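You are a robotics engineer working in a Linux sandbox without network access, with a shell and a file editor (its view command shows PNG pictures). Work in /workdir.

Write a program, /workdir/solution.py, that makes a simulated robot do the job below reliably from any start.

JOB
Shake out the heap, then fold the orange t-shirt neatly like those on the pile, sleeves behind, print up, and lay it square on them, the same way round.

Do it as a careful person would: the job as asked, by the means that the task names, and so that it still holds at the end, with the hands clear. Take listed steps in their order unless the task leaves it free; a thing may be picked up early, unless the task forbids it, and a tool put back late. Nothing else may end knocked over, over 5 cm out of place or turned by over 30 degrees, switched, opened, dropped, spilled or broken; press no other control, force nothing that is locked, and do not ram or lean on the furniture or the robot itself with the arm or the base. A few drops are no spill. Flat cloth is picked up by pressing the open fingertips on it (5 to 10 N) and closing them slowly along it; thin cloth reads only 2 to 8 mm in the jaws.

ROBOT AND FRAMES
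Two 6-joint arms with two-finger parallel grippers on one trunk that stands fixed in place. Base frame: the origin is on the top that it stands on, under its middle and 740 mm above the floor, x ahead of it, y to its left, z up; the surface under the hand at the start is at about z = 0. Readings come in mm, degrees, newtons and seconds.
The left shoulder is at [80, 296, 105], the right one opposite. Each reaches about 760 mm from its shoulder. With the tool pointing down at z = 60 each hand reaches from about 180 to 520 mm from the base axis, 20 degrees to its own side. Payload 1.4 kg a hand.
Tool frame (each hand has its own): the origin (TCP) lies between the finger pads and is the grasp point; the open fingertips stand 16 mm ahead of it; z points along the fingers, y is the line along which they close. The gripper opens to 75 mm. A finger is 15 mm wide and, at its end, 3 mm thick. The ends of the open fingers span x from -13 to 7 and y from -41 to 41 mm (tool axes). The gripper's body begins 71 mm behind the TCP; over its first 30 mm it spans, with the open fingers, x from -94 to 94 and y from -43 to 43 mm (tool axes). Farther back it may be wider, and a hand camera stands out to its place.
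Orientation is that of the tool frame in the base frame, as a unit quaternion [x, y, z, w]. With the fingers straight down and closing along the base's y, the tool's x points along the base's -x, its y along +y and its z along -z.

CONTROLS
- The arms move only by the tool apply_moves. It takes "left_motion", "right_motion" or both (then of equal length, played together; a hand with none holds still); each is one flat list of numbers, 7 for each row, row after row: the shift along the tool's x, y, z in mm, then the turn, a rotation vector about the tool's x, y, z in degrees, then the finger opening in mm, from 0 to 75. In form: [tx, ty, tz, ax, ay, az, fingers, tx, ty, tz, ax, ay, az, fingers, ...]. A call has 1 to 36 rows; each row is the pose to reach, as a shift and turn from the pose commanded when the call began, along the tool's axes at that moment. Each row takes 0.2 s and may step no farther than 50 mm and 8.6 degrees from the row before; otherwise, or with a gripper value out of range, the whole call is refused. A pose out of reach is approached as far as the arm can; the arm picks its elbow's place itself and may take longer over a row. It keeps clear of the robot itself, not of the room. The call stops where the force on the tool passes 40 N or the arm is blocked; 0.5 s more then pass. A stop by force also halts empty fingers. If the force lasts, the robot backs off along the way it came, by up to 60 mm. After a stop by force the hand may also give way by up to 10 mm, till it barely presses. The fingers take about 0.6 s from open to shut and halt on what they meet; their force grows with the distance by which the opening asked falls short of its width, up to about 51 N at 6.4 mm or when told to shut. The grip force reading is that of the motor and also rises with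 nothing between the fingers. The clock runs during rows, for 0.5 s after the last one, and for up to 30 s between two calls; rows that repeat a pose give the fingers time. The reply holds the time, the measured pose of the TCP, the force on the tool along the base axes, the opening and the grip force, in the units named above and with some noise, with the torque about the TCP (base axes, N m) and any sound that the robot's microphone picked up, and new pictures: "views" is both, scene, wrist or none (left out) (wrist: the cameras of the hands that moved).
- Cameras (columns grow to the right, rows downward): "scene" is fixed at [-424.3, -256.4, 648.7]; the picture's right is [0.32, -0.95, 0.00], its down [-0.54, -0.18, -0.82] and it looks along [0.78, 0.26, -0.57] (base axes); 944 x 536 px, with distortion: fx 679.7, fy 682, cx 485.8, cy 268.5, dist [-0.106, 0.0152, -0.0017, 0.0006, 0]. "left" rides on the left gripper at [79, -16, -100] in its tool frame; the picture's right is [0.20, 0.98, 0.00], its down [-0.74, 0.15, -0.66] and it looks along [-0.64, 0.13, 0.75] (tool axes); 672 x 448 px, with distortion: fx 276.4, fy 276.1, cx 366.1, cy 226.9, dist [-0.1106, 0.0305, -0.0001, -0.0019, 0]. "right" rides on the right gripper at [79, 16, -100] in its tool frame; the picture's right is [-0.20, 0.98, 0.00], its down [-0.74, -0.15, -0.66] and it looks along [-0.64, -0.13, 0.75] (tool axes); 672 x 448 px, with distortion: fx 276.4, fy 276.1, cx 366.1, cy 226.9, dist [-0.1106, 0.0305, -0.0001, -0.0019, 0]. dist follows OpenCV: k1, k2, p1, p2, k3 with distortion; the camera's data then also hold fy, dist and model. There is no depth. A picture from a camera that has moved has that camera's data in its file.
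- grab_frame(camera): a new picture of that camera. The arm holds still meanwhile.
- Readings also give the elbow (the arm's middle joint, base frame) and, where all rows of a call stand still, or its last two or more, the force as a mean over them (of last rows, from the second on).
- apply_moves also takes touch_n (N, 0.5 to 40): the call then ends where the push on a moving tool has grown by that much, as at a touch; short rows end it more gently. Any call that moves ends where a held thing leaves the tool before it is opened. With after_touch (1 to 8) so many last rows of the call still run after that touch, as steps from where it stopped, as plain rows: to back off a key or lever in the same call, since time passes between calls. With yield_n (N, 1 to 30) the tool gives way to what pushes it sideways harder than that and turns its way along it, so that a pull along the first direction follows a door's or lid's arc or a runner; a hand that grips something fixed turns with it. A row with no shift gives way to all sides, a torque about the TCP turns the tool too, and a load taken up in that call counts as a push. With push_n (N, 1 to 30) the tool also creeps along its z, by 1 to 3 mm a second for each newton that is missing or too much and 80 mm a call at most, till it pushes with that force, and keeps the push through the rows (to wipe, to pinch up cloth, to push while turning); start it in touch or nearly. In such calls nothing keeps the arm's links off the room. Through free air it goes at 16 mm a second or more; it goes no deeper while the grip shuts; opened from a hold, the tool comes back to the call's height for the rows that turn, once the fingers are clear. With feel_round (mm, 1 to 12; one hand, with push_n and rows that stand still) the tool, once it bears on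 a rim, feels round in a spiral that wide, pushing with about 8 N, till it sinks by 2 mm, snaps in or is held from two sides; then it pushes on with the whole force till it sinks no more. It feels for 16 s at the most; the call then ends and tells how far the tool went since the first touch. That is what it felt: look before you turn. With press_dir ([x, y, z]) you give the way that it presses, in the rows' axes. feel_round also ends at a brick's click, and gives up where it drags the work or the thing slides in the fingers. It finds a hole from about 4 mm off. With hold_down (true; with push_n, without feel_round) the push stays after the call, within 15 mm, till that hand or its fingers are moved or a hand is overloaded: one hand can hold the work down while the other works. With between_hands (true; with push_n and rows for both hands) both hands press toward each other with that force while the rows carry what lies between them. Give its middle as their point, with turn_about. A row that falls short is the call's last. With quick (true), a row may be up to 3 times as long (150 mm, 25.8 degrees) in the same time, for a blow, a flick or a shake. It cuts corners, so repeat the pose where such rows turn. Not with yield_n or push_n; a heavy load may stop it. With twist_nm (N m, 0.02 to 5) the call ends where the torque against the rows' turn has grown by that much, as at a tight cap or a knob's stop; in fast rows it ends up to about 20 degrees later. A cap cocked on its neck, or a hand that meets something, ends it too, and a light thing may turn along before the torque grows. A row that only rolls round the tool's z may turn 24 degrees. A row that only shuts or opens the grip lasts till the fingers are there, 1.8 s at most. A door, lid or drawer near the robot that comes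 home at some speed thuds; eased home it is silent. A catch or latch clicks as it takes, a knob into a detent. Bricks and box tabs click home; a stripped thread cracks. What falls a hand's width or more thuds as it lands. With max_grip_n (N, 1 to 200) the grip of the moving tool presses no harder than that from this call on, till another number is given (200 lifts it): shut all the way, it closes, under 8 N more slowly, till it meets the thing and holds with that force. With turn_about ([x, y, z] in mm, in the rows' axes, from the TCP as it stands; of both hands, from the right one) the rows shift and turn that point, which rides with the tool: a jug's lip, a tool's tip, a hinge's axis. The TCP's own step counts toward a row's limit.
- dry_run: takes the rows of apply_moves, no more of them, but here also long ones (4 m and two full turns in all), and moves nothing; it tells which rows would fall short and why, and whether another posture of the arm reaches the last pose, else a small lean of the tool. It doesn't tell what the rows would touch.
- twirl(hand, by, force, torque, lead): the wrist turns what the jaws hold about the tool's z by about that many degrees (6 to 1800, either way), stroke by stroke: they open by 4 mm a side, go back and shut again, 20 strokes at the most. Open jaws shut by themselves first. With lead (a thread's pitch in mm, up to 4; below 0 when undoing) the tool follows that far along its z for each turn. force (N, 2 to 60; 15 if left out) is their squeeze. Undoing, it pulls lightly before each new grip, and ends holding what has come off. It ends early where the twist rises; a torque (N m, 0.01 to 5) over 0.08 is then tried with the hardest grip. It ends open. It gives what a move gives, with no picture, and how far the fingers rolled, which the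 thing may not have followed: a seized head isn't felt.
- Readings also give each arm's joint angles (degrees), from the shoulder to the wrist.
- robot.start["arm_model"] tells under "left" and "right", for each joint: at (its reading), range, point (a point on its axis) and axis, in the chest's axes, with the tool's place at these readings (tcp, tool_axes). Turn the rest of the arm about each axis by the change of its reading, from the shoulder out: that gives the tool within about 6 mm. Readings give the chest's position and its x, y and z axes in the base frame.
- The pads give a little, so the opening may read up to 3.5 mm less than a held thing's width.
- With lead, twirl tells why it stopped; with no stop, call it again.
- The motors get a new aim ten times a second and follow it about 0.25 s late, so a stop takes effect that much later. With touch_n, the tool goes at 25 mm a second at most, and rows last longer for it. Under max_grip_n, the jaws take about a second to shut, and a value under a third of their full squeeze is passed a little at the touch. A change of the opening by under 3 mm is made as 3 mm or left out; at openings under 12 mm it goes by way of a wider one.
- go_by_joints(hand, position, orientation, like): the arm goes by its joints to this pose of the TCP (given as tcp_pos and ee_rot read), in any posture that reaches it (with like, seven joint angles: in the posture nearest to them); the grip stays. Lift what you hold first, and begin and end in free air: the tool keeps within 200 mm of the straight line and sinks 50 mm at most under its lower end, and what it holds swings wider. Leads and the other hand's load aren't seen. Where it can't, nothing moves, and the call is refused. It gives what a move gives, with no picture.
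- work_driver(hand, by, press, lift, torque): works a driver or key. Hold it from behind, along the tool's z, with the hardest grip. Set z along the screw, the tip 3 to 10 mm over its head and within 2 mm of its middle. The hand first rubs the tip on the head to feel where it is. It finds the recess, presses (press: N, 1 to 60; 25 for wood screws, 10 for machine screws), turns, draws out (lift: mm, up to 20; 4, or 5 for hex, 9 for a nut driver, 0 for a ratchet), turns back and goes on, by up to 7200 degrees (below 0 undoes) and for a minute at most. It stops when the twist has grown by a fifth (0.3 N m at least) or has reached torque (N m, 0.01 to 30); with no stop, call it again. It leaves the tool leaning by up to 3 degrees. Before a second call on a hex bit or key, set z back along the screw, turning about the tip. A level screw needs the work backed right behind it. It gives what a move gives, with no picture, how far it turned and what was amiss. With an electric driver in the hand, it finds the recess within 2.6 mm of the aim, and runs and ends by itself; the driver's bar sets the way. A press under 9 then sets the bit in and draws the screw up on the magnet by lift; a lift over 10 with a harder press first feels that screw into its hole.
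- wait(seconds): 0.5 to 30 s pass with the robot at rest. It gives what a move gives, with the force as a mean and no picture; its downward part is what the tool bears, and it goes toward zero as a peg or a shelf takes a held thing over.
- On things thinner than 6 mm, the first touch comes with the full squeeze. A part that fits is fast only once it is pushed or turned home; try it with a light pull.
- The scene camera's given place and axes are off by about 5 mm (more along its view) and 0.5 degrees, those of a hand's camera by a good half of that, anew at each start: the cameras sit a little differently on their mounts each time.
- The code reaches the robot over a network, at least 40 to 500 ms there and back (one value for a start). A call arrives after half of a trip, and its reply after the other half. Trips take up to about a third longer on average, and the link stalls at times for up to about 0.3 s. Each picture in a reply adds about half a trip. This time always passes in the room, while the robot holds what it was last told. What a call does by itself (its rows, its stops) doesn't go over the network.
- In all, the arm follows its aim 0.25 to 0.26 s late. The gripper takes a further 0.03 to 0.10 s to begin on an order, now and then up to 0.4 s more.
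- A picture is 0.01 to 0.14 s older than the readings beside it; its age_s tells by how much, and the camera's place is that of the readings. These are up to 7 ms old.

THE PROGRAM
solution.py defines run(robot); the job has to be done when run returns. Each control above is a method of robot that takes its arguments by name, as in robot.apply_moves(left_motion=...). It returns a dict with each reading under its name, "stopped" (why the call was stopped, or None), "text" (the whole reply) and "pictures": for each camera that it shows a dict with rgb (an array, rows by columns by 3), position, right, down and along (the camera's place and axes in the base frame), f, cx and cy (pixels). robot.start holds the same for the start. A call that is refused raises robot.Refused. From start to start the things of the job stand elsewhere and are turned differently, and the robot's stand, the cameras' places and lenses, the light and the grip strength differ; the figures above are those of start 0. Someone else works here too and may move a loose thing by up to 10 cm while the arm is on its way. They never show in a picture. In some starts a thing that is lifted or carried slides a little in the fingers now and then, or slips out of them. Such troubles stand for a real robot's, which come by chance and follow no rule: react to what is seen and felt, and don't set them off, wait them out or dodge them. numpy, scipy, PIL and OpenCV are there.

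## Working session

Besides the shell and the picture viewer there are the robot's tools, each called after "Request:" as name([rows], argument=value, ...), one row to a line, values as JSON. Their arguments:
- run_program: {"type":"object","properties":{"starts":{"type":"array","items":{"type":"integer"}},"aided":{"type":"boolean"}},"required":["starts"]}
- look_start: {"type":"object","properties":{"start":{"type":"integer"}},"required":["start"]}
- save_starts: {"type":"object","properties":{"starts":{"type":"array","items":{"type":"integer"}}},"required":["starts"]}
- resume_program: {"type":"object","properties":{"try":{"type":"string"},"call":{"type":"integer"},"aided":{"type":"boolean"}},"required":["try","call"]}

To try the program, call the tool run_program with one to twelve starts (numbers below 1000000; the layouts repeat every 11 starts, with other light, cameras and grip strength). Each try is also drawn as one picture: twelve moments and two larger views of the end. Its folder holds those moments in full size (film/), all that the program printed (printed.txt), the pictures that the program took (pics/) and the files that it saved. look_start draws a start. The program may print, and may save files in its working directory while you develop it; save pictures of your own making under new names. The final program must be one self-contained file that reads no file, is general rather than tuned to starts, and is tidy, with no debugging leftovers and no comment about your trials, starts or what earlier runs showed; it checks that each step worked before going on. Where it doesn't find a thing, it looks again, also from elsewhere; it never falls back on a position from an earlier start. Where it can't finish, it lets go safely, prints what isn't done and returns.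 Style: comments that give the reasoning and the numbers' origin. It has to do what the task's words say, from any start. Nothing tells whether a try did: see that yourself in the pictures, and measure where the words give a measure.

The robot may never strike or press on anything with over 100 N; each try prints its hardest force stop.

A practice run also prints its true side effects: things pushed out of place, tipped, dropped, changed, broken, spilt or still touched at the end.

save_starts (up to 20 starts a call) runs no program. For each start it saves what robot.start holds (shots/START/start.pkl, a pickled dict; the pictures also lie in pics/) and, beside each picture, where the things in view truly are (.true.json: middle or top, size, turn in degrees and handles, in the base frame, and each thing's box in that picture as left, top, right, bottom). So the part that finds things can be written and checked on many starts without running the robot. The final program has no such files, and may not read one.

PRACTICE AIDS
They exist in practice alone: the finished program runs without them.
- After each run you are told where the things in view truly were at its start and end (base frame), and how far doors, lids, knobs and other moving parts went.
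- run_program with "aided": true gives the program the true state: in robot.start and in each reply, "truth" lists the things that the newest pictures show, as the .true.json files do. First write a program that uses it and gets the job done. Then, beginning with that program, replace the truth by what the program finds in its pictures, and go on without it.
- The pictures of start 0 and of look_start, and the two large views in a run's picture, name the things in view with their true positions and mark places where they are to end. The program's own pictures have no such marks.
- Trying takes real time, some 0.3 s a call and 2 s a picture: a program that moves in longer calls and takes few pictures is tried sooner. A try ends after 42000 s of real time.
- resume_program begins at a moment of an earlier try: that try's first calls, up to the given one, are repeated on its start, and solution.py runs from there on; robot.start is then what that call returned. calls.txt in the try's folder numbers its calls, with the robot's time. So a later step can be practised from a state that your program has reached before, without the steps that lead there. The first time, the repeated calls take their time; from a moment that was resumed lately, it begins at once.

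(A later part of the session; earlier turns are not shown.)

```bash
cd /workdir; ls; wc -l src/*; diff -rq src src_v5; cat dev/mk.sh; cat dev/e26.py; cat dev/e24.py
```

```text
__pycache__
dev
pics
runs
shots
solution.py
src
src_v1
src_v2
src_v3
src_v4
src_v5
start0
tmp
   340 src/a_motion.py
   212 src/b_vision.py
   183 src/c_look.py
   419 src/d_hands.py
   279 src/e_spread.py
   176 src/f_pile.py
   203 src/g_fold.py
   136 src/h_job.py
  1948 total
Files src/a_motion.py and src_v5/a_motion.py differ
Files src/d_hands.py and src_v5/d_hands.py differ
Files src/e_spread.py and src_v5/e_spread.py differ
Files src/f_pile.py and src_v5/f_pile.py differ
Files src/g_fold.py and src_v5/g_fold.py differ
#!/bin/bash
# mk.sh experiment-file | final
cd /workdir
if [ "$1" = final ]; then cat src/[a-z]_*.py | grep -v '#D$' > solution.py
else ( echo 'import os; os.environ["OPENBLAS_NUM_THREADS"]="1"; os.environ["OMP_NUM_THREADS"]="1"'; cat src/[a-z]_*.py dev/harness.py $@ ) > solution.py; fi
python3 -m py_compile solution.py && wc -l solution.py
LIMIT, HARD = 12000, 16500
def experiment(spy): real_run(spy)
LIMIT, HARD = 25000, 30000
def experiment(spy):
    w = resume(spy, '/workdir/runs/031_start%d/state.pkl' % START)
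    w.half = np.array([97., 86.]); w.pile = np.array([215., -485, 0]); side = -1
    w.lay_crosswise(Flat(w.survey()), 96, 88)
    w.insist(lambda: w.fold_near_side(Strip(w.survey(8), side)))
    w.insist(lambda: w.fold_in_half(Strip(w.survey(10), side)))
    w.packet(direction(-90 * side))
```

```bash
cd /workdir; cat src/g_fold.py
```

```text
# ---------------------------------------------------------------- folding

class Strip:
    """The shirt lying crosswise, back up and collar to the given side, with its far side folded in."""

    def __init__(self, sight, side):
        self.sight, along = sight, side * sight.outline[:, 1]
        edge = np.array([sight.border(np.array([sight.centre[0], side * t]), direction(0))
                         for t in np.linspace(along.min() + 30, along.max() - 70, 12)])
        slope, offset = np.polyfit(edge[:, 1], edge[:, 0], 1)
        self.up = side * unit([slope, 1.0])
        self.inward = side * left_of(self.up)
        self.top, _, misfit = sight.yoke(self.up, YOKE[np.abs(YOKE[:, 1]) <= 63])
        self.half = (self.top - [offset, 0]) @ self.inward
        self.origin = self.top - self.half * self.inward
        self.length = (self.top - sight.border(self.top - 200 * self.up, -self.up)) @ self.up
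        self.widths = np.array([self.width(down) for down in (60, 100, 140, 200, 280, self.length - 30)])
        log('strip half %.0f length %.0f misfit %.1f head %.0f out %.0f print %.0f' % (self.half, self.length, misfit, heading(self.up), -self.across(sight.outline).min(), sight.emblem()[1]), np.round(self.widths), self.origin)  #D
        show(sight, 'strip', [self.top], [[self.at(0, 0), self.at(self.length, 0), self.at(self.length, self.widths[-1]), self.at(0, self.widths[0])]], z=sight.z)  #D
        # The limits are those that still give a packet within the stated 25 mm and 15 mm.
        if misfit > 5.5 or not 61 < self.half < 102 or not 350 < self.length < 410 or sight.emblem()[1] > 700:
            raise Trouble("the shirt does not lie smooth on its front")
        if abs(slope) > 0.25 or self.across(sight.outline).min() < -18:
            raise Trouble("the shirt's far side is not folded in straight")

    def at(self, down, across):
        """The place so far down from the collar's tips, and so far in from the far edge."""
        return self.origin - down * self.up + across * self.inward

    def across(self, point):
        return (point - self.origin) @ self.inward

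    def width(self, down):
        return self.across(self.sight.border(self.at(down, 40), self.inward))


class Packet(Box):
    """The folded shirt, and what is wrong with it: it is to be square, of the size `like`, with its print below the collar."""

    def __init__(self, sight, up, like):
        super().__init__(sight, up)
        self.sight, (self.emblem, area) = sight, sight.emblem()
        self.fault, self.excess, emblem = None, self.size - like, self.emblem
        frame = np.array([self.up, left_of(self.up)])
        outline = (sight.outline - self.centre) @ frame.T
        show_box(None, sight, self, 'packet', sight.z); log('  print', area, None if emblem is None else frame @ (emblem - self.centre), 'extent', outline.min(0), outline.max(0), 'like', like)  #D
        # The collar droops over the hem, which brings its tips 12 mm nearer to the print.
        print_at = [outline[:, 0].max() - PRINT_DOWN + 12, 0]
        if self.fill < 0.87 or np.abs(self.excess).max() > 24 or (np.abs(outline) - self.size / 2).max() > 16:
            self.fault = "the folded shirt is not square, or not as large as those on the pile"
        elif area < 2600 or np.abs(frame @ (emblem - self.centre) - print_at).max() > 25:
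            self.fault = "the folded shirt does not show its collar and print in the middle"

    def checked(self):
        if self.fault:
            raise Trouble(self.fault)
        return self


class Folder(Pusher):
    """Folds the flat shirt and lays it on the pile."""

    def fold_near_side(self, strip):
        """Takes the near sleeve's tip and the hem's corner over a line that mirrors the far edge."""
        sight, up, inward = strip.sight, strip.up, strip.inward
        # The cloth is springy and spreads by some 18 mm when it is doubled again.
        width = np.clip(2 * strip.half, *(2 * self.half[1] + np.array([-16, -6])))
        lines = {self.lead: width + 4, OTHER[self.lead]: width - 6}
        if strip.length < 366:          # stretched out, the shirt measures 390 mm
            raise Trouble("a pleat is left across the shirt")
        if not width + 25 < strip.widths[-1] < BODY - 25:
            raise Trouble("one of the hem's corners is not where it should be")
        # The sleeve's upper corner, 120 mm down and 205 mm from the middle, draws the shoulder along; the lower one doesn't.
        tip = sight.outline[(strip.across(sight.outline) - 0.6 * np.abs((strip.top - sight.outline) @ up - 120)).argmax()]
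        if strip.across(tip) < strip.half + 168:
            raise Trouble("the near sleeve is tucked under")
        side = sight.border(strip.at(strip.length - 40, width), inward)
        corner, way = sight.border(side - 13 * inward, -up) + 13 * up, sight.inward(tip)
        _, grasps = self.best_grasps({OTHER[self.lead]: (corner, heading(inward)),
                                      self.lead: (self.within_reach(tip + 15 * way), heading(way))})
        log('cost', _, 'sleeve tip', strip.across(tip), 'width', width)  #D
        show(sight, 'fold1', [g[0] for g in grasps.values()] + [strip.top], [[strip.at(0, 0), strip.at(strip.length, 0), strip.at(strip.length, width - 10), strip.at(0, width)]], spy=self.robot)  #D
        self.pinch(grasps, opening=30)
        start = {h: self.arms[h].tip()[:2] for h in HANDS}
        # The fold's loop and the height at which the hands let go take up 24 mm.
        travel = {h: 2 * (strip.across(start[h]) - lines[h]) - 24 for h in HANDS}
        axes = {h: tool(self.yaw(h)) for h in HANDS}
        log('travel', travel)  #D

        def pose(h, share):
            gone, left = share * travel[h], (1 - share) * travel[h]
            z = min(0.4 * travel[h] + 18, 24 + 0.95 * gone, 18 + left)
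            spot = start[h] - gone * inward + 12 * share * up * (h == self.lead)         # or the shoulder sags toward the hem
            return xyz(spot, z), turn(35 * share * np.cross([0, 0, 1], xyz(-inward, 0))) @ axes[h]

        self.go(*[{h: pose(h, share) for h in HANDS} for share in (0.05, 0.2, 0.35, 0.5, 0.65, 0.8, 0.92, 1)], pace=0.55)
        self.release(HANDS, 28, -8 * inward, 60)

    def fold_in_half(self, strip):
        """Takes both shoulders over to the hem, which brings the print to the top."""
        if np.abs(strip.widths - 2 * self.half[1] + 8).max() > 28:
            raise Trouble("the shirt's sides are not folded in evenly")
        # The hands hold 44 mm below the collar's tips: any lower, and the collar flops back.
        # The near shoulder has sagged while it hung, so the place on it is taken from its outline.
        up, opening, loft = strip.up, 38.0, 85.0
        far, near, width, slant = self.lead, OTHER[self.lead], np.median(strip.widths[:3]), unit(strip.up + strip.inward)
        shoulder = strip.sight.border(strip.at(80, width - 55), slant)
        anchors = {far: strip.at(44, 15), near: shoulder - (21.5 + 4.5 * self.misses) * slant}
        # The collar lies flat only well past the hem, and the cloth in the jaws and the loops take some 45 mm of the way.
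        aside = ((strip.widths[-1] + strip.widths[3]) / 2 - width) / 2
        ends = {h: strip.at(strip.length + 66 - (strip.top - spot) @ up, strip.across(spot) + aside)
                for h, spot in anchors.items()}
        found = []
        for slants in ((45, 35), (30, 35), (60, 35), (45, 15), (15, 50), (15, 35)):       # turned apart till both hands have room
            outs = {h: direction(heading(up) - SIDE[h] * slant) for h, slant in zip((near, far), slants)}
            path = [{h: (xyz(anchors[h] + gap / 2 * outs[h], 0), tilted(outs[h], 6), (1.5, 0.2, 0.4)) for h in HANDS}
                    for gap in (opening, 0)]
            for share, z, pitch, firm in ((0.04, 30, 0, 0.4), (0.25, loft, 0, 0.3), (0.5, loft, 0, 0.3),
                                          (0.78, loft, -10, 0.3), (1, 24, -15, 0.5)):
                nod = turn(pitch * np.cross([0, 0, 1], xyz(up, 0)))
                path.append({h: (xyz(anchors[h] + share * (ends[h] - anchors[h]), z), nod @ tilted(outs[h], 0), (firm, 0.2, 0.4))
                             for h in HANDS})
            found.append((*self.plan(path), outs))
            log('  half', slants, '%.0f' % found[-1][0])  #D
            if found[-1][0] < 200:
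                break
        cost, postures, outs = min(found, key=lambda f: f[0])
        show(strip.sight, 'half', list(anchors.values()) + [anchors[h] + opening * outs[h] for h in HANDS] + list(ends.values()), spy=self.robot)  #D
        if cost > 1500:
            raise Trouble("the hands can't get at the shoulders")
        q = postures[0]
        self.approach(HANDS, q, 60, opening)
        self.press({**{h: self.raised(h, 18, q[h]) for h in HANDS}, "pace": 0.6},
                   {**{h: self.raised(h, -2, q[h]) for h in HANDS}, "rows": 2})
        level = {h: self.arms[h].tip(self.joints(h))[2] for h in HANDS}
        log('level', level)  #D

        def sweep(share, more):
            """The inner finger stays in its place, and the outer one sweeps all layers of the shoulder against it."""
            return {h: (xyz(anchors[h] + (1 - share) * opening / 2 * outs[h], level[h] - 7 - 2 * share - more),
                        self.arms[h].orientation(q[h])) for h in HANDS}

        self.shut(HANDS, sweep, opening)
        least = 2.2 if self.misses < 2 else 0.7         # with its flap, a shoulder reads 2.6 mm or more
        if not all(self.holds(h, least) for h in HANDS):
            self.release(HANDS)
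            raise Missed("a hand did not get all layers of its shoulder")
        self.follow(HANDS, postures[2:], 0.55)
        shots(self, 'down', ('scene',))  #D
        # The opening fingers brush on for 30 mm, which lays the collar flat.
        poses = {h: (self.arms[h].tip(), self.arms[h].orientation()) for h in HANDS}
        self.go(*[{**{h: (tip + xyz(-ahead * up, rise), axes) for h, (tip, axes) in poses.items()}, "grip": 24.0, "rows": 3}
                  for ahead, rise in ((0, 5), (30, 10), (35, 70))])

    def swing_round(self, packet, goal):
        """Tows the packet by the middle of its fold to the goal; it swings round behind the hand like a trailer."""
        h, up = self.lead, packet.up
        edge = packet.sight.border(packet.centre, -up)
        hitch, course, path = edge + 16 * up, heading(up), []
        # A square that is dragged by its edge pivots about a point 140 mm behind the grip.
        for step in np.tile((goal - hitch) / 6, (6, 1)):
            axle = hitch + 140 * direction(course)
            hitch = hitch + step
            course += wrap(heading(axle - hitch) - course)
            path.append({h: (xyz(hitch, 14), tilted(-direction(course), SCOOP_TILT), (0.4, 0.4, 0.6))})
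        log('course', course)  #D
        self.follow([h], self.scoop({h: (edge, up)}, path, 16, 58), 0.45)
        self.withdraw([h])

    def carry(self, packet, floor=0.0):
        """Lifts the packet by both sides just below the shoulders, and lays it on the pile with its fold first."""
        up, down, bite = packet.up, 62.0, 20.0
        ahead, hang, pile_up = packet.size[0] / 2 - down, packet.size[0] - down, direction(self.pile[2])
        outs = {h: SIDE[h] * left_of(up) for h in HANDS}
        edges = {h: (packet.sight.border(packet.centre + ahead * up, out), -out) for h, out in outs.items()}
        span = np.linalg.norm(edges["left"][0] - edges["right"][0]) - 2 * bite
        start, end = (edges["left"][0] + edges["right"][0]) / 2, self.pile[:2] + ahead * pile_up
        # The hanging packet lags behind the hands' turn, and lands 5 degrees short of their heading.
        turning = wrap(self.pile[2] + 5 * SIDE[self.lead] - heading(up))

        def pose(centre, z, turned, raised):
            way = direction(heading(up) + turned * turning)
            nod = turn(raised * 40 * np.cross(xyz(way, 0), [0, 0, 1]))          # the jaws turn with the hanging cloth
            return {h: (xyz(centre + span / 2 * out, z), nod @ tilted(out, SCOOP_TILT), (0.3, 0.3, 0.3))
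                    for h, out in zip(HANDS, (left_of(way), -left_of(way)))}

        # Up and down, the hands follow the curve on which the cloth peels off without being dragged.
        high, lifted, over = PILE_TOP + hang + 30, start - 0.75 * hang * up, end - (hang + 5) * pile_up
        path = [pose(start - 0.08 * hang * up, floor + 0.3 * hang, 0, 0.3),
                pose(start - 0.35 * hang * up, floor + 0.7 * hang, 0, 0.7),
                pose(lifted, high, 0, 1), pose((lifted + over) / 2, high, 0.5, 1), pose(over, high, 1, 1),
                pose(over + 10 * pile_up, high - 35, 1, 1),
                pose(end - 0.38 * hang * pile_up, PILE_TOP + 0.65 * hang, 1, 0.6),
                pose(end - 0.1 * hang * pile_up, PILE_TOP + 0.3 * hang, 1, 0.25),
                pose(end, PILE_TOP + 8, 1, 0)]
        postures = self.scoop(edges, path, bite, 62, floor)
        self.follow(HANDS, postures[:5] + postures[4:5] * 2, 0.5)           # with a pause for the swing
        shots(self, 'over')  #D
        self.check_hold(HANDS)
        self.follow(HANDS, postures[5:], 0.4)
        self.withdraw(HANDS)
```

```bash
cd /workdir; cat src/h_job.py; cat dev/harness.py
```

```text
# ---------------------------------------------------------------- the job

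# The shirt is handled between the arms. Both hands can lay it on the pile only there, too, so the pile is
# slid in for that and back afterwards. Places are (x, y toward the leading hand's side).
STACKING, WAITING, READY, ASIDE, BEYOND = np.array([[278.0, 200], [295, 400], [170, -70], [250, -130], [230, 625]])


class Worker(Folder):
    """Takes the steps in their order, and starts afresh from the heap where one of them went wrong."""

    home = None         # the pose in which the pile is to be left

    def place(self, spot):
        return spot * [1, SIDE[self.lead]]

    def insist(self, step):
        """Looks and tries again where the fingers took nothing."""
        for self.misses in range(3):
            try:
                return step()
            except Missed:
                log('MISSED')  #D
                continue
        raise Trouble("the fingers keep missing the cloth")

    def check_pile(self):
        """Looks at the pile afresh. If someone has moved it meanwhile, it is to end moved as much."""
        before = self.pile
        self.find_pile(before)
        if np.linalg.norm((self.pile - before)[:2]) > 35:
            self.home = self.home + self.pile - before
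            log('PILE MOVED', self.pile - before)  #D

    def set_aside(self, spot):
        """Puts the shirt down in a heap at this place."""
        sight = self.find_shirt()
        h = self.take(sight, sight.corner(-np.linalg.norm(sight.outline - spot, axis=1)))
        self.hoist(h, spot)
        self.go(*[{h: self.natural(h, spot, z), "pace": 0.7} for z in (300, 60)])
        self.release([h])

    def make_room(self):
        """Slides the pile out from between the arms, if it is there, after taking the shirt off it and out of its way."""
        side = SIDE[self.lead]
        if abs(self.pile[1]) > WAITING[1] - 50:
            return
        in_the_way = side * (self.find_shirt().centre[1] - self.pile[1]) > 150
        self.insist(lambda: self.set_aside(self.place(BEYOND if in_the_way else ASIDE)))
        self.load = None
        self.find_pile(self.pile)
        if self.slide([*self.place(WAITING), self.home[2]], np.array([20, 12, 20]))[0] > 70:
            raise Trouble("the pile could not be slid out of the way")

    def packet(self, up, on_pile=False):
        sight = self.inspect(self.pile[:2], LOAD_OUTLINE, redness) if on_pile else self.survey(20)
        return Packet(sight, up, 2 * self.half + [0, 6])          # the pile's rounded sides make it look 6 mm narrower

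    def fold(self):
        """Folds the shirt, and leaves it turned so that both hands can take it by its sides. Returns the packet."""
        side = SIDE[self.lead]
        # Each pinch gathers some cloth: the fold comes up to 10 mm inside the place where the fingers took it.
        self.insist(lambda: self.lay_crosswise(self.shake_out(), self.half[1] + 6, self.half[1] + 2))
        self.insist(lambda: self.fold_near_side(Strip(self.survey(8), side)))
        self.insist(lambda: self.fold_in_half(Strip(self.survey(10), side)))
        self.insist(lambda: self.swing_round(self.packet(direction(-90 * side)).checked(), self.place(READY)))
        return self.packet(direction(-45 * side)).checked()

    def stack(self, packet):
        """Fetches the pile and lays the packet on it, and again unless it lies there with 5 mm to spare on every limit."""
        self.check_pile()
        self.slide([*self.place(STACKING), 0], np.array([12, 22, 9]), packet.corners())
        self.insist(lambda: self.carry(self.packet(packet.up).checked()))
        up = direction(self.pile[2])
        for again in (True, True, False):
            packet = self.packet(up, on_pile=True)
            extent = np.percentile((packet.sight.outline - self.pile[:2]) @ np.array([up, left_of(up)]).T, [1, 99], axis=0)
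            self.load = np.r_[packet.centre - self.pile[:2], wrap(heading(packet.up) - self.pile[2])]
            log('STACK load', self.load, 'edges', (np.abs(extent) - self.half - [0, 3]).ravel(), packet.fault, packet.excess)  #D
            square = np.abs(np.abs(extent) - self.half - [0, 3]).max() < 20 and abs(self.load[2]) < 14
            if square and not packet.fault and np.abs(packet.excess).max() < 20:
                return
            if not again or packet.fill < 0.8:
                raise Trouble(packet.fault or "the folded shirt does not lie square on the pile")
            self.insist(lambda: self.carry(self.packet(up, on_pile=True), PILE_TOP))

    def slide_home(self):
        """Returns whether the pile is back, within the stated 50 mm and 30 degrees less the cameras' error."""
        shift, turned = self.slide(self.home, np.array([14, 14, 8]))
        return shift < 38 and turned < 22

    def look_round(self):
        pictures = self.settle_in()
        try:
            guess = Sight(pictures, self.room, PILE_TOP, Grid((-60, 470), (-800, 800), 4.0), blueness).centre
        except Trouble:
            guess = self.place(WAITING)
        self.find_pile(guess)
        self.home = self.pile

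    def work(self):
        self.look_round()
        while True:
            try:
                self.make_room()
                self.stack(self.fold())
                back = self.slide_home()
                self.packet(direction(self.pile[2]), on_pile=True).checked()
                break
            except Trouble as trouble:
                log('REDO', traceback.format_exc().splitlines()[-1])  #D
                if self.reply["time"] > PATIENCE - 200:         # too late to get the shirt flat again
                    raise
                print("Starting afresh:", trouble)
                self.put_down()
        if not back:
            raise Trouble("the pile is not quite back in its place")

    def leave(self):
        """After a failure: puts the shirt down and, if it can, the pile back."""
        self.put_down()
        if self.home is not None and not self.slide_home():
            raise Trouble("the pile could not be slid back")


def run(robot):
    worker = Worker(robot)
    for step in (worker.work, worker.leave):
        try:
            step()
            break
        except (Trouble, robot.Refused) as trouble:
            print("Not done:", trouble)
    worker.anchor()
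    worker.move({**dict.fromkeys(HANDS, PARKED), "grip": OPEN})


# ================================================================ development harness
import os, pickle, time, traceback, re
START = int(re.search(r'start(\d+)', os.getcwd()).group(1)) if re.search(r'start(\d+)', os.getcwd()) else -1
T0 = time.time()
np.set_printoptions(suppress=True, linewidth=170, precision=1)
def log(*a):
    with open('log.txt', 'a') as f: print(*a, file=f)
class Spy:
    def __init__(s, robot): s.r, s.start, s.Refused, s.n, s.truth = robot, robot.start, robot.Refused, 0, None; s.things = ''
    def __getattr__(s, name):
        def call(**kw):
            if time.time() - T0 > HARD: raise SystemError('hard limit')
            r = getattr(s.r, name)(**kw); s.n += 1
            if name != 'grab_frame':
                rows = max([len(kw.get(h + '_motion', ())) // 7 for h in HANDS])
                log('#%d %s %d rows t=%.1f wall=%.0f %s' % (s.n, name[:5], rows, r.get('time', -1), time.time() - T0, r.get('stopped') or ''),
                    *['| %s %s F%s o%.1f g%.0f' % (h[0], np.round(r[h + '_tcp_pos']), np.round(r[h + '_ft_force']), r[h + '_opening'], r[h + '_grip_force']) for h in HANDS if h + '_motion' in kw],
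                    *[k for k in r if ' hand ' in k or 'sound' in k or 'heard' in k])
            if r.get('truth') and name == 'grab_frame': s.things = [(t['name'].split()[1], t['centre'][:2], t.get('yaw', -90) + 90) for t in r['truth'] if 'shirt' in t['name']]
            for t in (r.get("truth") or [] if name == "grab_frame" else []):
                if 'orange' in t['name']:
                    s.truth = t
                    log('#%d   truth' % s.n, {k: t[k] for k in t if k in ('own_corners', 'neck', 'lies_open', 'top_z', 'size', 'yaw')})
            return r
        return call
def mosaic(sight, z=3):
    pts = sight.grid.at(z); acc = 0; ws = 1e-6
    for p in sight.pictures:
        w = (p.sample(p.free, pts) > 0) * (p.place[2] / np.linalg.norm(pts - p.place, axis=-1)) ** 12
        acc = acc + w[..., None] * p.sample(p.rgb, pts); ws = ws + w
    return np.ascontiguousarray((acc / ws[..., None]).astype(np.uint8)[..., ::-1])
COUNT = [0]
def show(sight, tag, marks=(), lines=(), spy=None, grid=None, z=3):
    COUNT[0] += 1; spy = spy or SPY
    big = Sight.__new__(Sight); big.grid = grid or Grid((0, 470), (-330, 330), 1.0); big.pictures = sight.pictures
    im = mosaic(big, z); px = lambda p: tuple(int(round(v)) for v in big.grid.to_cell(np.asarray(p)[:2])[::-1])
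    for p in sight.outline[::4]: cv2.circle(im, px(p), 0, (0, 255, 0))
    for m in marks: cv2.circle(im, px(m), 5, (255, 0, 0), 2)
    for l in lines: cv2.polylines(im, [np.array([px(p) for p in l])], True, (255, 255, 0), 1)
    if spy and spy.truth and 'own_corners' in spy.truth:
        for n, c in zip(('h', 'h', 's', 's', 'n'), spy.truth['own_corners'] + [spy.truth['neck']]):
            cv2.putText(im, n, np.add(px(c), (-4, 4)), 0, .5, (255, 255, 255), 1)
    cv2.imwrite('v%02d_%s.jpg' % (COUNT[0], tag), im)
    with open('v%02d.pkl' % COUNT[0], 'wb') as f:
        pickle.dump([dict(p.__dict__, rgb=cv2.imencode('.png', p.rgb)[1], free=cv2.imencode('.png', p.free)[1]) for p in sight.pictures], f)
    log('  view', COUNT[0], tag, 'call', spy.n if spy else '', 'area %.0f unseen %d' % (sight.area, len(sight.unseen)))
def save_state(w, pics):
    with open('state.pkl', 'wb') as f:
        pickle.dump((w.room.__dict__, {h: {k: v for k, v in w.arms[h].__dict__.items() if k != 'room'} for h in HANDS}, w.wood, w.eyes, w.lead), f)
    with open('calib.pkl', 'wb') as f: pickle.dump([dict(p.__dict__, rgb=cv2.imencode('.png', p.rgb)[1], free=cv2.imencode('.png', p.free)[1]) for p in pics], f)
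def resume(spy, path):
    w = Worker.__new__(Worker); w.robot, w.reply, w.room = spy, spy.start, Room()
    room, arms, *more = pickle.load(open(path, 'rb')); w.room.__dict__.update(room); w.arms = {}
    w.wood = more[0] if more else {(p['hand'] or 'scene'): p['wood'] for p in pickle.load(open('/workdir/runs/017_start%d/calib.pkl' % START, 'rb'))}
    w.eyes, w.lead = more[1:] if len(more) > 1 else (HANDS, 'right')
    for h in HANDS:
        a = w.arms[h] = Arm.__new__(Arm); a.__dict__.update(arms[h]); a.room = w.room
    w.misses = 0; w.adrift = set(HANDS); w.room.caution = 0.0; w.anchor()
    for h in HANDS:
        w.arms[h].grip = OPEN if w.reply[h + '_opening'] > 15 else 0.0
    return w
real_run = run
def run(robot):
    global SPY
    SPY = Spy(robot)
    try: experiment(SPY); log('FINISHED')
    except Exception:
        log(traceback.format_exc()); print(traceback.format_exc().splitlines()[-1][-120:])
LIMIT = HARD = 1e9
SPY = None
def shots(w, tag, cams=('scene',)):
    for c in cams: cv2.imwrite('h%02d_%s_%s.jpg' % (COUNT[0], tag, c[0]), w.grab(c)['rgb'][..., ::-1])
def show_box(w, s, box, tag, z):
    x, y = box.centre
    log(tag, box.centre, '%.0f' % heading(box.up), box.size, '%.2f' % box.fill, SPY.things if SPY else '')
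    show(s, tag, [box.centre + 80 * box.up], [box.corners()], spy=SPY, grid=Grid((x - 200, x + 200), (y - 280, y + 280), 1.0), z=z)
```

```bash
cd /workdir; cat src/a_motion.py
```

```text
"""Shakes out the orange t-shirt, folds it like those on the pile, and lays it on them.

The hands first calibrate themselves on the table's grain. The shirt is then hung by one corner after
another till it lies flat, print up. Hung by a line along it and laid down turned over, it has one side
folded in; the other side follows, and then the top half. The pile is slid to where both hands can lay
the packet on it, and back. Each step is checked in pictures from above, and done again if it failed.

Lengths are in millimetres and angles in degrees, in the base frame unless said otherwise.
"""

import itertools

import cv2
import numpy as np
from scipy import ndimage
from scipy.spatial.transform import Rotation

HANDS = ("left", "right")
OTHER = {"left": "right", "right": "left"}
SIDE = {"left": 1.0, "right": -1.0}          # sign of the arm's y
JOINTS = [0, 1, 3, 4, 5, 6]                  # the third of the seven readings is a dummy
TIP = np.array([-3.0, 0.0, 16.0])            # middle of the fingertips' ends, tool frame
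OPEN = 75.0
ROW_MM, ROW_DEG = 48.0, 8.3                  # just inside a row's limits of 50 mm and 8.6 degrees


class Trouble(Exception):
    """A step did not work; the message says what was seen or felt."""


class Missed(Trouble):
    """A pinch took no cloth, and everything lies as it did."""


# ---------------------------------------------------------------- geometry

def unit(v):
    v = np.asarray(v, float)
    return v / (np.linalg.norm(v, axis=-1, keepdims=True) + 1e-12)


def heading(v):
    return float(np.degrees(np.arctan2(v[1], v[0])))


def direction(degrees):
    return np.array([np.cos(np.radians(degrees)), np.sin(np.radians(degrees))])


def wrap(degrees):
    return (degrees + 180.0) % 360.0 - 180.0


def turn(rotvec_degrees):
    return Rotation.from_rotvec(np.radians(rotvec_degrees)).as_matrix()


def turn_between(a, b):
    """Rotation vector (degrees, in a's axes) that takes orientation a to b."""
    return np.degrees(Rotation.from_matrix(a.T @ b).as_rotvec())


def tool(yaw, lean=0.0):
    """Fingers down, closing square to the heading `yaw` and leaning to point that way."""
    return turn([0, 0, yaw]) @ turn([0, 180.0 - lean, 0])


def tilted(out, tilt):
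    """Fingers down and closing along `out`, with the gripper's body leaning that way."""
    return turn(tilt * np.cross([0, 0, 1], xyz(out, 0))) @ tool(heading(out) - 90)


def xyz(xy, z):
    return np.array([xy[0], xy[1], z], float)


# ---------------------------------------------------------------- one arm

class Room:
    """The bounds of the free space over the table, and the robot's fixed parts as balls."""

    def __init__(self):
        self.far, self.left, self.right = 435.0, 440.0, -420.0      # cautious, until measured
        mast = [[0, 0, 30, 55], [0, 0, 90, 40], [-25, 0, 170, 30], [-50, 0, 250, 30]]
        # Shoulders and foot plates, with the 30 mm that the robot itself keeps from them.
        bases = [[60, side * y, z, r] for side in (1, -1) for y, z, r in ((300, 97, 78), (228, 0, 72), (372, 0, 72))]
        self.fixed = np.array(mast + bases, float)
        self.caution = 0.0              # more clearance, for a move that is tried again


class Arm:
    """Kinematics of one arm, both as the motors read it and as it truly stands."""

    # Balls that cover the hand, tool frame: x, y, z, radius (from the gripper's stated spans).
    HAND = np.array([[-45, 0, -160, 38], [-45, 0, -115, 40], [-70, 32, -72, 24], [-70, -32, -72, 24],
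                     [-15, 25, -62, 26], [-15, -25, -62, 26], [30, 0, -110, 16], [85, 0, -105, 16],
                     [-3, 22, -14, 20], [-3, -22, -14, 20]], float)

    def __init__(self, name, start, room):
        model, chest = start["arm_model"][name], np.array(start["chest position"])
        self.name, self.room = name, room
        self.zero = np.array(model["at"])[JOINTS]
        self.limits = np.array(model["range"])[JOINTS] + [2.0, -2.0]
        # Rows can't be followed where the arm is straight (elbow at 12 degrees) or the wrist's axes line up (0 and 180).
        self.limits[2, 0], self.limits[4] = 25.0, (22.0, 158.0)
        axes = unit(np.array(model["axis"])[JOINTS])
        self.cross = np.cross(np.eye(3), axes[:, None])
        self.axes, self.points = axes, np.array(model["point"])[JOINTS] + chest
        self.base = self.points[0, :2]
        self.tcp = np.array(model["tcp"]) + chest
        self.axes0 = Rotation.from_matrix(np.array(model["tool_axes"]).T).as_matrix()
        _, shoulder, elbow, wrist, motor, _ = self.points
        ahead = axes[4] * np.sign((motor - wrist) @ axes[4])
        hump = 55 * unit(np.cross(wrist - elbow, axes[2]))     # the forearm starts off the elbow's axis
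        balls = [(1, shoulder + f * (elbow - shoulder), 40) for f in (0.25, 0.5, 0.75, 1.0)]
        balls += [(2, elbow + f * (wrist - elbow) + (1 - f) * hump, 40) for f in (0, 0.25, 0.5, 0.75, 1)]
        balls += [(3, motor + 25 * ahead, 42)]
        balls += [(5, self.tcp + self.axes0 @ b[:3], b[3]) for b in self.HAND]
        self.link, self.centres, self.radii = (np.array(v) for v in zip(*balls))
        # What the calibration finds: joint offsets, a shift, and how the camera sits on its mount.
        self.offset, self.shift = np.zeros(6), np.zeros(3)
        self.mount_turn, self.mount_shift = np.zeros(3), np.zeros(3)
        lens = start["pictures"][name]
        place, axes_now = np.array(start[name + "_tcp_pos"]), Rotation.from_quat(start[name + "_ee_rot"]).as_matrix()
        self.lens_at = axes_now.T @ (lens["position"] - place)
        self.lens_axes = axes_now.T @ np.stack([lens["right"], lens["down"], lens["along"]], 1)
        self.q, self.grip = self.zero.copy(), OPEN         # as commanded
        self.commanded = (place, axes_now)

    def links(self, q):
        """Each link's turn and shift away from the start posture, for rows of joint readings."""
        angle = np.radians(np.atleast_2d(q) - self.zero)[..., None, None]
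        own = np.eye(3) + np.sin(angle) * self.cross + (1 - np.cos(angle)) * (self.cross @ self.cross)
        slip = self.points - (own @ self.points[..., None])[..., 0]
        turns, shifts = [own[:, 0]], [slip[:, 0]]
        for i in range(1, 6):
            shifts.append(shifts[-1] + (turns[-1] @ slip[:, i, :, None])[..., 0])
            turns.append(turns[-1] @ own[:, i])
        return np.stack(turns, 1), np.stack(shifts, 1)

    def read_pose(self, q, shift=0.0):
        """TCP, tool axes and the balls' centres, where the robot believes them to be."""
        turns, shifts = self.links(q)
        shifts = shifts + shift
        balls = (turns[:, self.link] @ self.centres[..., None])[..., 0] + shifts[:, self.link]
        return turns[:, 5] @ self.tcp + shifts[:, 5], turns[:, 5] @ self.axes0, balls

    def true_pose(self, q):
        return self.read_pose(q + self.offset, self.shift)

    def tip(self, q=None):
        tcp, axes, _ = self.true_pose(self.q if q is None else q)
        return tcp[0] + axes[0] @ TIP

    def orientation(self, q=None):
        return self.true_pose(self.q if q is None else q)[1][0]

    def lens(self, tcp, axes):
        return tcp + axes @ (self.lens_at + self.mount_shift), axes @ turn(self.mount_turn) @ self.lens_axes

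    def balls(self, q=None):
        return np.c_[self.true_pose(self.q if q is None else q)[2][0], self.radii]

    def crowding(self, q, balls, read, others):
        """By how many mm (or degrees) each clearance is missed.

        The room meets the true `balls`; the robot guards itself by those it has `read`, and `others`."""
        room, r, n = self.room, self.radii, len(balls)
        hand, hand_r = read[:, -len(self.HAND):], self.HAND[:, 3]
        # The elbow swings out behind the table, where the walls have door frames and ledges: more room there.
        aside = r + np.where(self.link < 3, 45, 15) + 0.6 * np.maximum(-80 - balls[..., 0], 0)
        gaps = [room.far - 12 - r - balls[..., 0], room.left - aside - balls[..., 1],
                balls[..., 1] - aside - room.right, (balls[..., 2] - r - 4)[:, :-2],
                6 * (q - self.limits[:, 0]) - room.caution, 6 * (self.limits[:, 1] - q) - room.caution]
        # Where the wrist's centre comes over the arm's base, the first joint would have to whirl round.
        ahead = ((hand[:, 0, :2] - self.base) * direction(-SIDE[self.name] * q[:, 0]).T).sum(1, keepdims=True)
        gaps.append(2 * (ahead - 30) - room.caution)
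        # The margins are those at which dry_run stops objecting, plus a few millimetres.
        for mine, mine_r, theirs, their_r, margin in (
                (read[:, 4:], r[4:], others, r, 31),
                (hand, hand_r, room.fixed[None, :, :3], room.fixed[:, 3], 14),
                (hand, hand_r, read[:, :4], r[:4], 22)):
            apart = np.linalg.norm(mine[:, :, None] - theirs[:, None], axis=-1)
            gaps.append((apart - mine_r[:, None] - their_r - margin - room.caution).min(2).reshape(n, -1))
        return np.maximum(-np.hstack(gaps), 0)


def reach(tip, axes, firm=(0.6, 0.2, 0.4), exact=3.0):
    """Task: the fingertips at `tip`. The orientation gives way, most easily about the closing line."""
    def task(tcp, now):
        return np.hstack([exact * (tcp + now @ TIP - tip), turn_between(axes, now) * firm])
    return task


# ---------------------------------------------------------------- both arms

class Mover:
    """Plans paths in joint space and plays them as rows."""

    def __init__(self, robot):
        self.robot, self.reply, self.room = robot, robot.start, Room()
        self.arms = {h: Arm(h, robot.start, self.room) for h in HANDS}
        self.adrift = set(HANDS)        # the hands whose commanded pose is in doubt
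        self.unplayed = ()              # the steps that were left when a move last stopped short
        self.anchor()

    def joints(self, h):
        return np.array(self.reply[h + "_joint angles"])[JOINTS]

    def take_reading(self, h):
        self.arms[h].q = self.joints(h)
        self.arms[h].commanded = (np.array(self.reply[h + "_tcp_pos"]), Rotation.from_quat(self.reply[h + "_ee_rot"]).as_matrix())

    def anchor(self):
        """Rows count from the commanded pose, which can't be read: where it is in doubt, command the present one."""
        for h in sorted(self.adrift):
            self.take_reading(h)
            try:
                self.reply = self.robot.go_by_joints(hand=h, position=list(self.reply[h + "_tcp_pos"]),
                                                     orientation=list(self.reply[h + "_ee_rot"]),
                                                     like=list(self.reply[h + "_joint angles"]))
                self.adrift.remove(h)
            except self.robot.Refused:
                pass            # the measured pose is then the best guess, good to some millimetres

    def solve(self, tasks, near, steps=40):
        """Postures near `near` that best meet each hand's task(tcp, axes) = 0 and keep their clearances.

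        A hand without a task stays as it is. Returns the postures and the cost that remains."""
        hands, n = list(tasks), 6 * len(tasks)
        probe = np.vstack([np.zeros(n), 0.02 * np.eye(n)])
        still = {h: self.arms[h].read_pose(near[h])[2] for h in HANDS if h not in tasks}
        q, best, damping = np.concatenate([near[h] for h in hands]), None, 0.02
        for _ in range(steps):
            tried = dict(zip(hands, np.split(q + probe, len(hands), 1)))
            poses = {h: self.arms[h].true_pose(tried[h]) for h in hands}
            read = {**still, **{h: self.arms[h].read_pose(tried[h])[2] for h in hands}}
            miss = np.hstack([tasks[h](*poses[h][:2]) for h in hands]
                             + [3 * self.arms[h].crowding(tried[h], poses[h][2], read[h], read[OTHER[h]]) for h in hands])
            cost = miss[0] @ miss[0]
            if best is None or cost < best[1]:
                settled = best is not None and best[1] - cost < 1e-3 * cost + 0.01
                best, damping = (q, cost, miss), damping / 3
                if settled:
                    break
            else:
                damping = 6 * damping + 0.05
            slope = (best[2][1:] - best[2][0]) / 0.02
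            step = np.linalg.solve(slope @ slope.T + damping * np.eye(n), -slope @ best[2][0])
            q = best[0] + step * min(1.0, 25.0 / (np.abs(step).max() + 1e-9))
        return {**near, **dict(zip(hands, np.split(best[0], len(hands))))}, best[1]

    def postures(self, aims, near):
        """Postures for {hand: (tip, axes)}."""
        return self.solve({h: reach(*aim) for h, aim in aims.items()}, near)[0]

    def stretch_of(self, h, a, b):
        """The share of one row's limit that the step between two postures takes."""
        tcp, axes, _ = self.arms[h].read_pose(np.array([a, b]))
        return max(np.linalg.norm(tcp[1] - tcp[0]) / ROW_MM, np.linalg.norm(turn_between(*axes)) / ROW_DEG)

    def leg(self, a, b, hands, straight, pace, rows):
        """Postures, one a row, from a to b; the fingertips go straight, or as the joints take them."""
        def blend(f):
            return {h: a[h] + f * (b[h] - a[h]) for h in HANDS}

        quarters = [blend(f) for f in np.linspace(0, 1, 5)]
        length = max(sum(self.stretch_of(h, u[h], v[h]) for u, v in zip(quarters, quarters[1:])) for h in hands)
        n = max(rows, int(np.ceil(1.05 * length / pace)))
        path = [a]
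        for k in range(1, n):
            f, guide, tasks = k / n, blend(k / n), {}
            for h in hands:
                arm = self.arms[h]
                tip = (1 - f) * arm.tip(a[h]) + f * arm.tip(b[h]) if straight else arm.tip(guide[h])
                tasks[h] = reach(tip, arm.orientation(guide[h]), (0.5, 0.5, 0.5), 3.0 if straight else 0.3)
            path.append(self.solve(tasks, {h: path[-1][h] + (b[h] - a[h]) / n for h in HANDS}, 8)[0])
        return path[1:] + [b]

    def move(self, *steps, pace=1.0, **options):
        """Plays steps in one go. A step holds for each moving hand (tip, axes) or a joint posture.

        It may also hold "grip" (one opening, or one a hand), "rows" (at least so many) and "pace"
        (share of the greatest speed). Returns None, or why the robot stopped short."""
        hands = [h for h in HANDS if any(h in s or h in np.atleast_1d(s.get("hold", ())) for s in steps)]
        q = {h: self.arms[h].q for h in HANDS}
        grip = {h: self.arms[h].grip for h in HANDS}
        limit = 3.0 if options.get("quick") else 1.0
        rows, owners = [], []
        for index, step in enumerate(steps):
            aims = {h: step[h] for h in hands if isinstance(step.get(h), tuple)}
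            given = {h: np.asarray(step[h], float) for h in hands if h in step and h not in aims}
            if self.room.caution:
                aims.update({h: (self.arms[h].tip(given[h]), self.arms[h].orientation(given[h])) for h in given})
            goal = self.postures(aims, {**q, **given}) if aims else {**q, **given}
            path = self.leg(q, goal, hands, step.get("straight", not given), limit * step.get("pace", pace),
                            step.get("rows", 1))
            want = step.get("grip", {})
            want = {**grip, **(want if isinstance(want, dict) else dict.fromkeys(hands, want))}
            for k, there in enumerate(path, 1):
                parts = next(n for n in itertools.count(1) if all(
                    self.stretch_of(h, *pair) < limit for h in hands
                    for pair in itertools.pairwise(np.linspace(q[h], there[h], n + 1))))
                for part in range(1, parts + 1):
                    f = (k - 1 + part / parts) / len(path)
                    rows.append({h: (q[h] + part / parts * (there[h] - q[h]), grip[h] + f * (want[h] - grip[h]))
                                 for h in hands})
                q = there
            grip, owners = want, owners + [index] * (len(rows) - len(owners))
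        for first in range(0, len(rows), 36):
            why = self.play(rows[first:first + 36], options)
            if why == "out of reach" and first + 36 >= len(rows) and all(
                    np.linalg.norm(self.arms[h].tip() - self.arms[h].tip(q[h])) < 15 for h in hands):
                self.anchor()           # a row fell short on the way, but the hands have arrived
            elif why:
                apart = [sum(np.linalg.norm(row[h][0] - self.arms[h].q) for h in hands) for row in rows[first:first + 36]]
                self.unplayed = steps[owners[first + np.argmin(apart)]:]
                return why
        return None

    def play(self, rows, options):
        motions, poses = {}, {}
        for h in rows[0]:
            place, axes = self.arms[h].commanded
            poses[h] = self.arms[h].read_pose(np.array([row[h][0] for row in rows]))
            table = np.c_[(poses[h][0] - place) @ axes, turn_between(axes, poses[h][1]), [row[h][1] for row in rows]]
            motions[h + "_motion"] = table.ravel().tolist()
        self.reply = self.robot.apply_moves(**motions, **options)
        why = self.reply["stopped"] or ("out of reach" if "out of reach" in self.reply["text"] else None)
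        for h in rows[0]:
            arm = self.arms[h]
            arm.q, arm.grip = rows[-1][h]
            arm.commanded = (poses[h][0][-1], poses[h][1][-1])
            if why:
                # The command was cut off near where the hand stands; the next anchor makes that exact.
                self.take_reading(h)
                self.adrift.add(h)
                if arm.grip > 0 or self.reply[h + "_opening"] > 15:
                    arm.grip = float(np.clip(self.reply[h + "_opening"], 0, OPEN))
        return why
```

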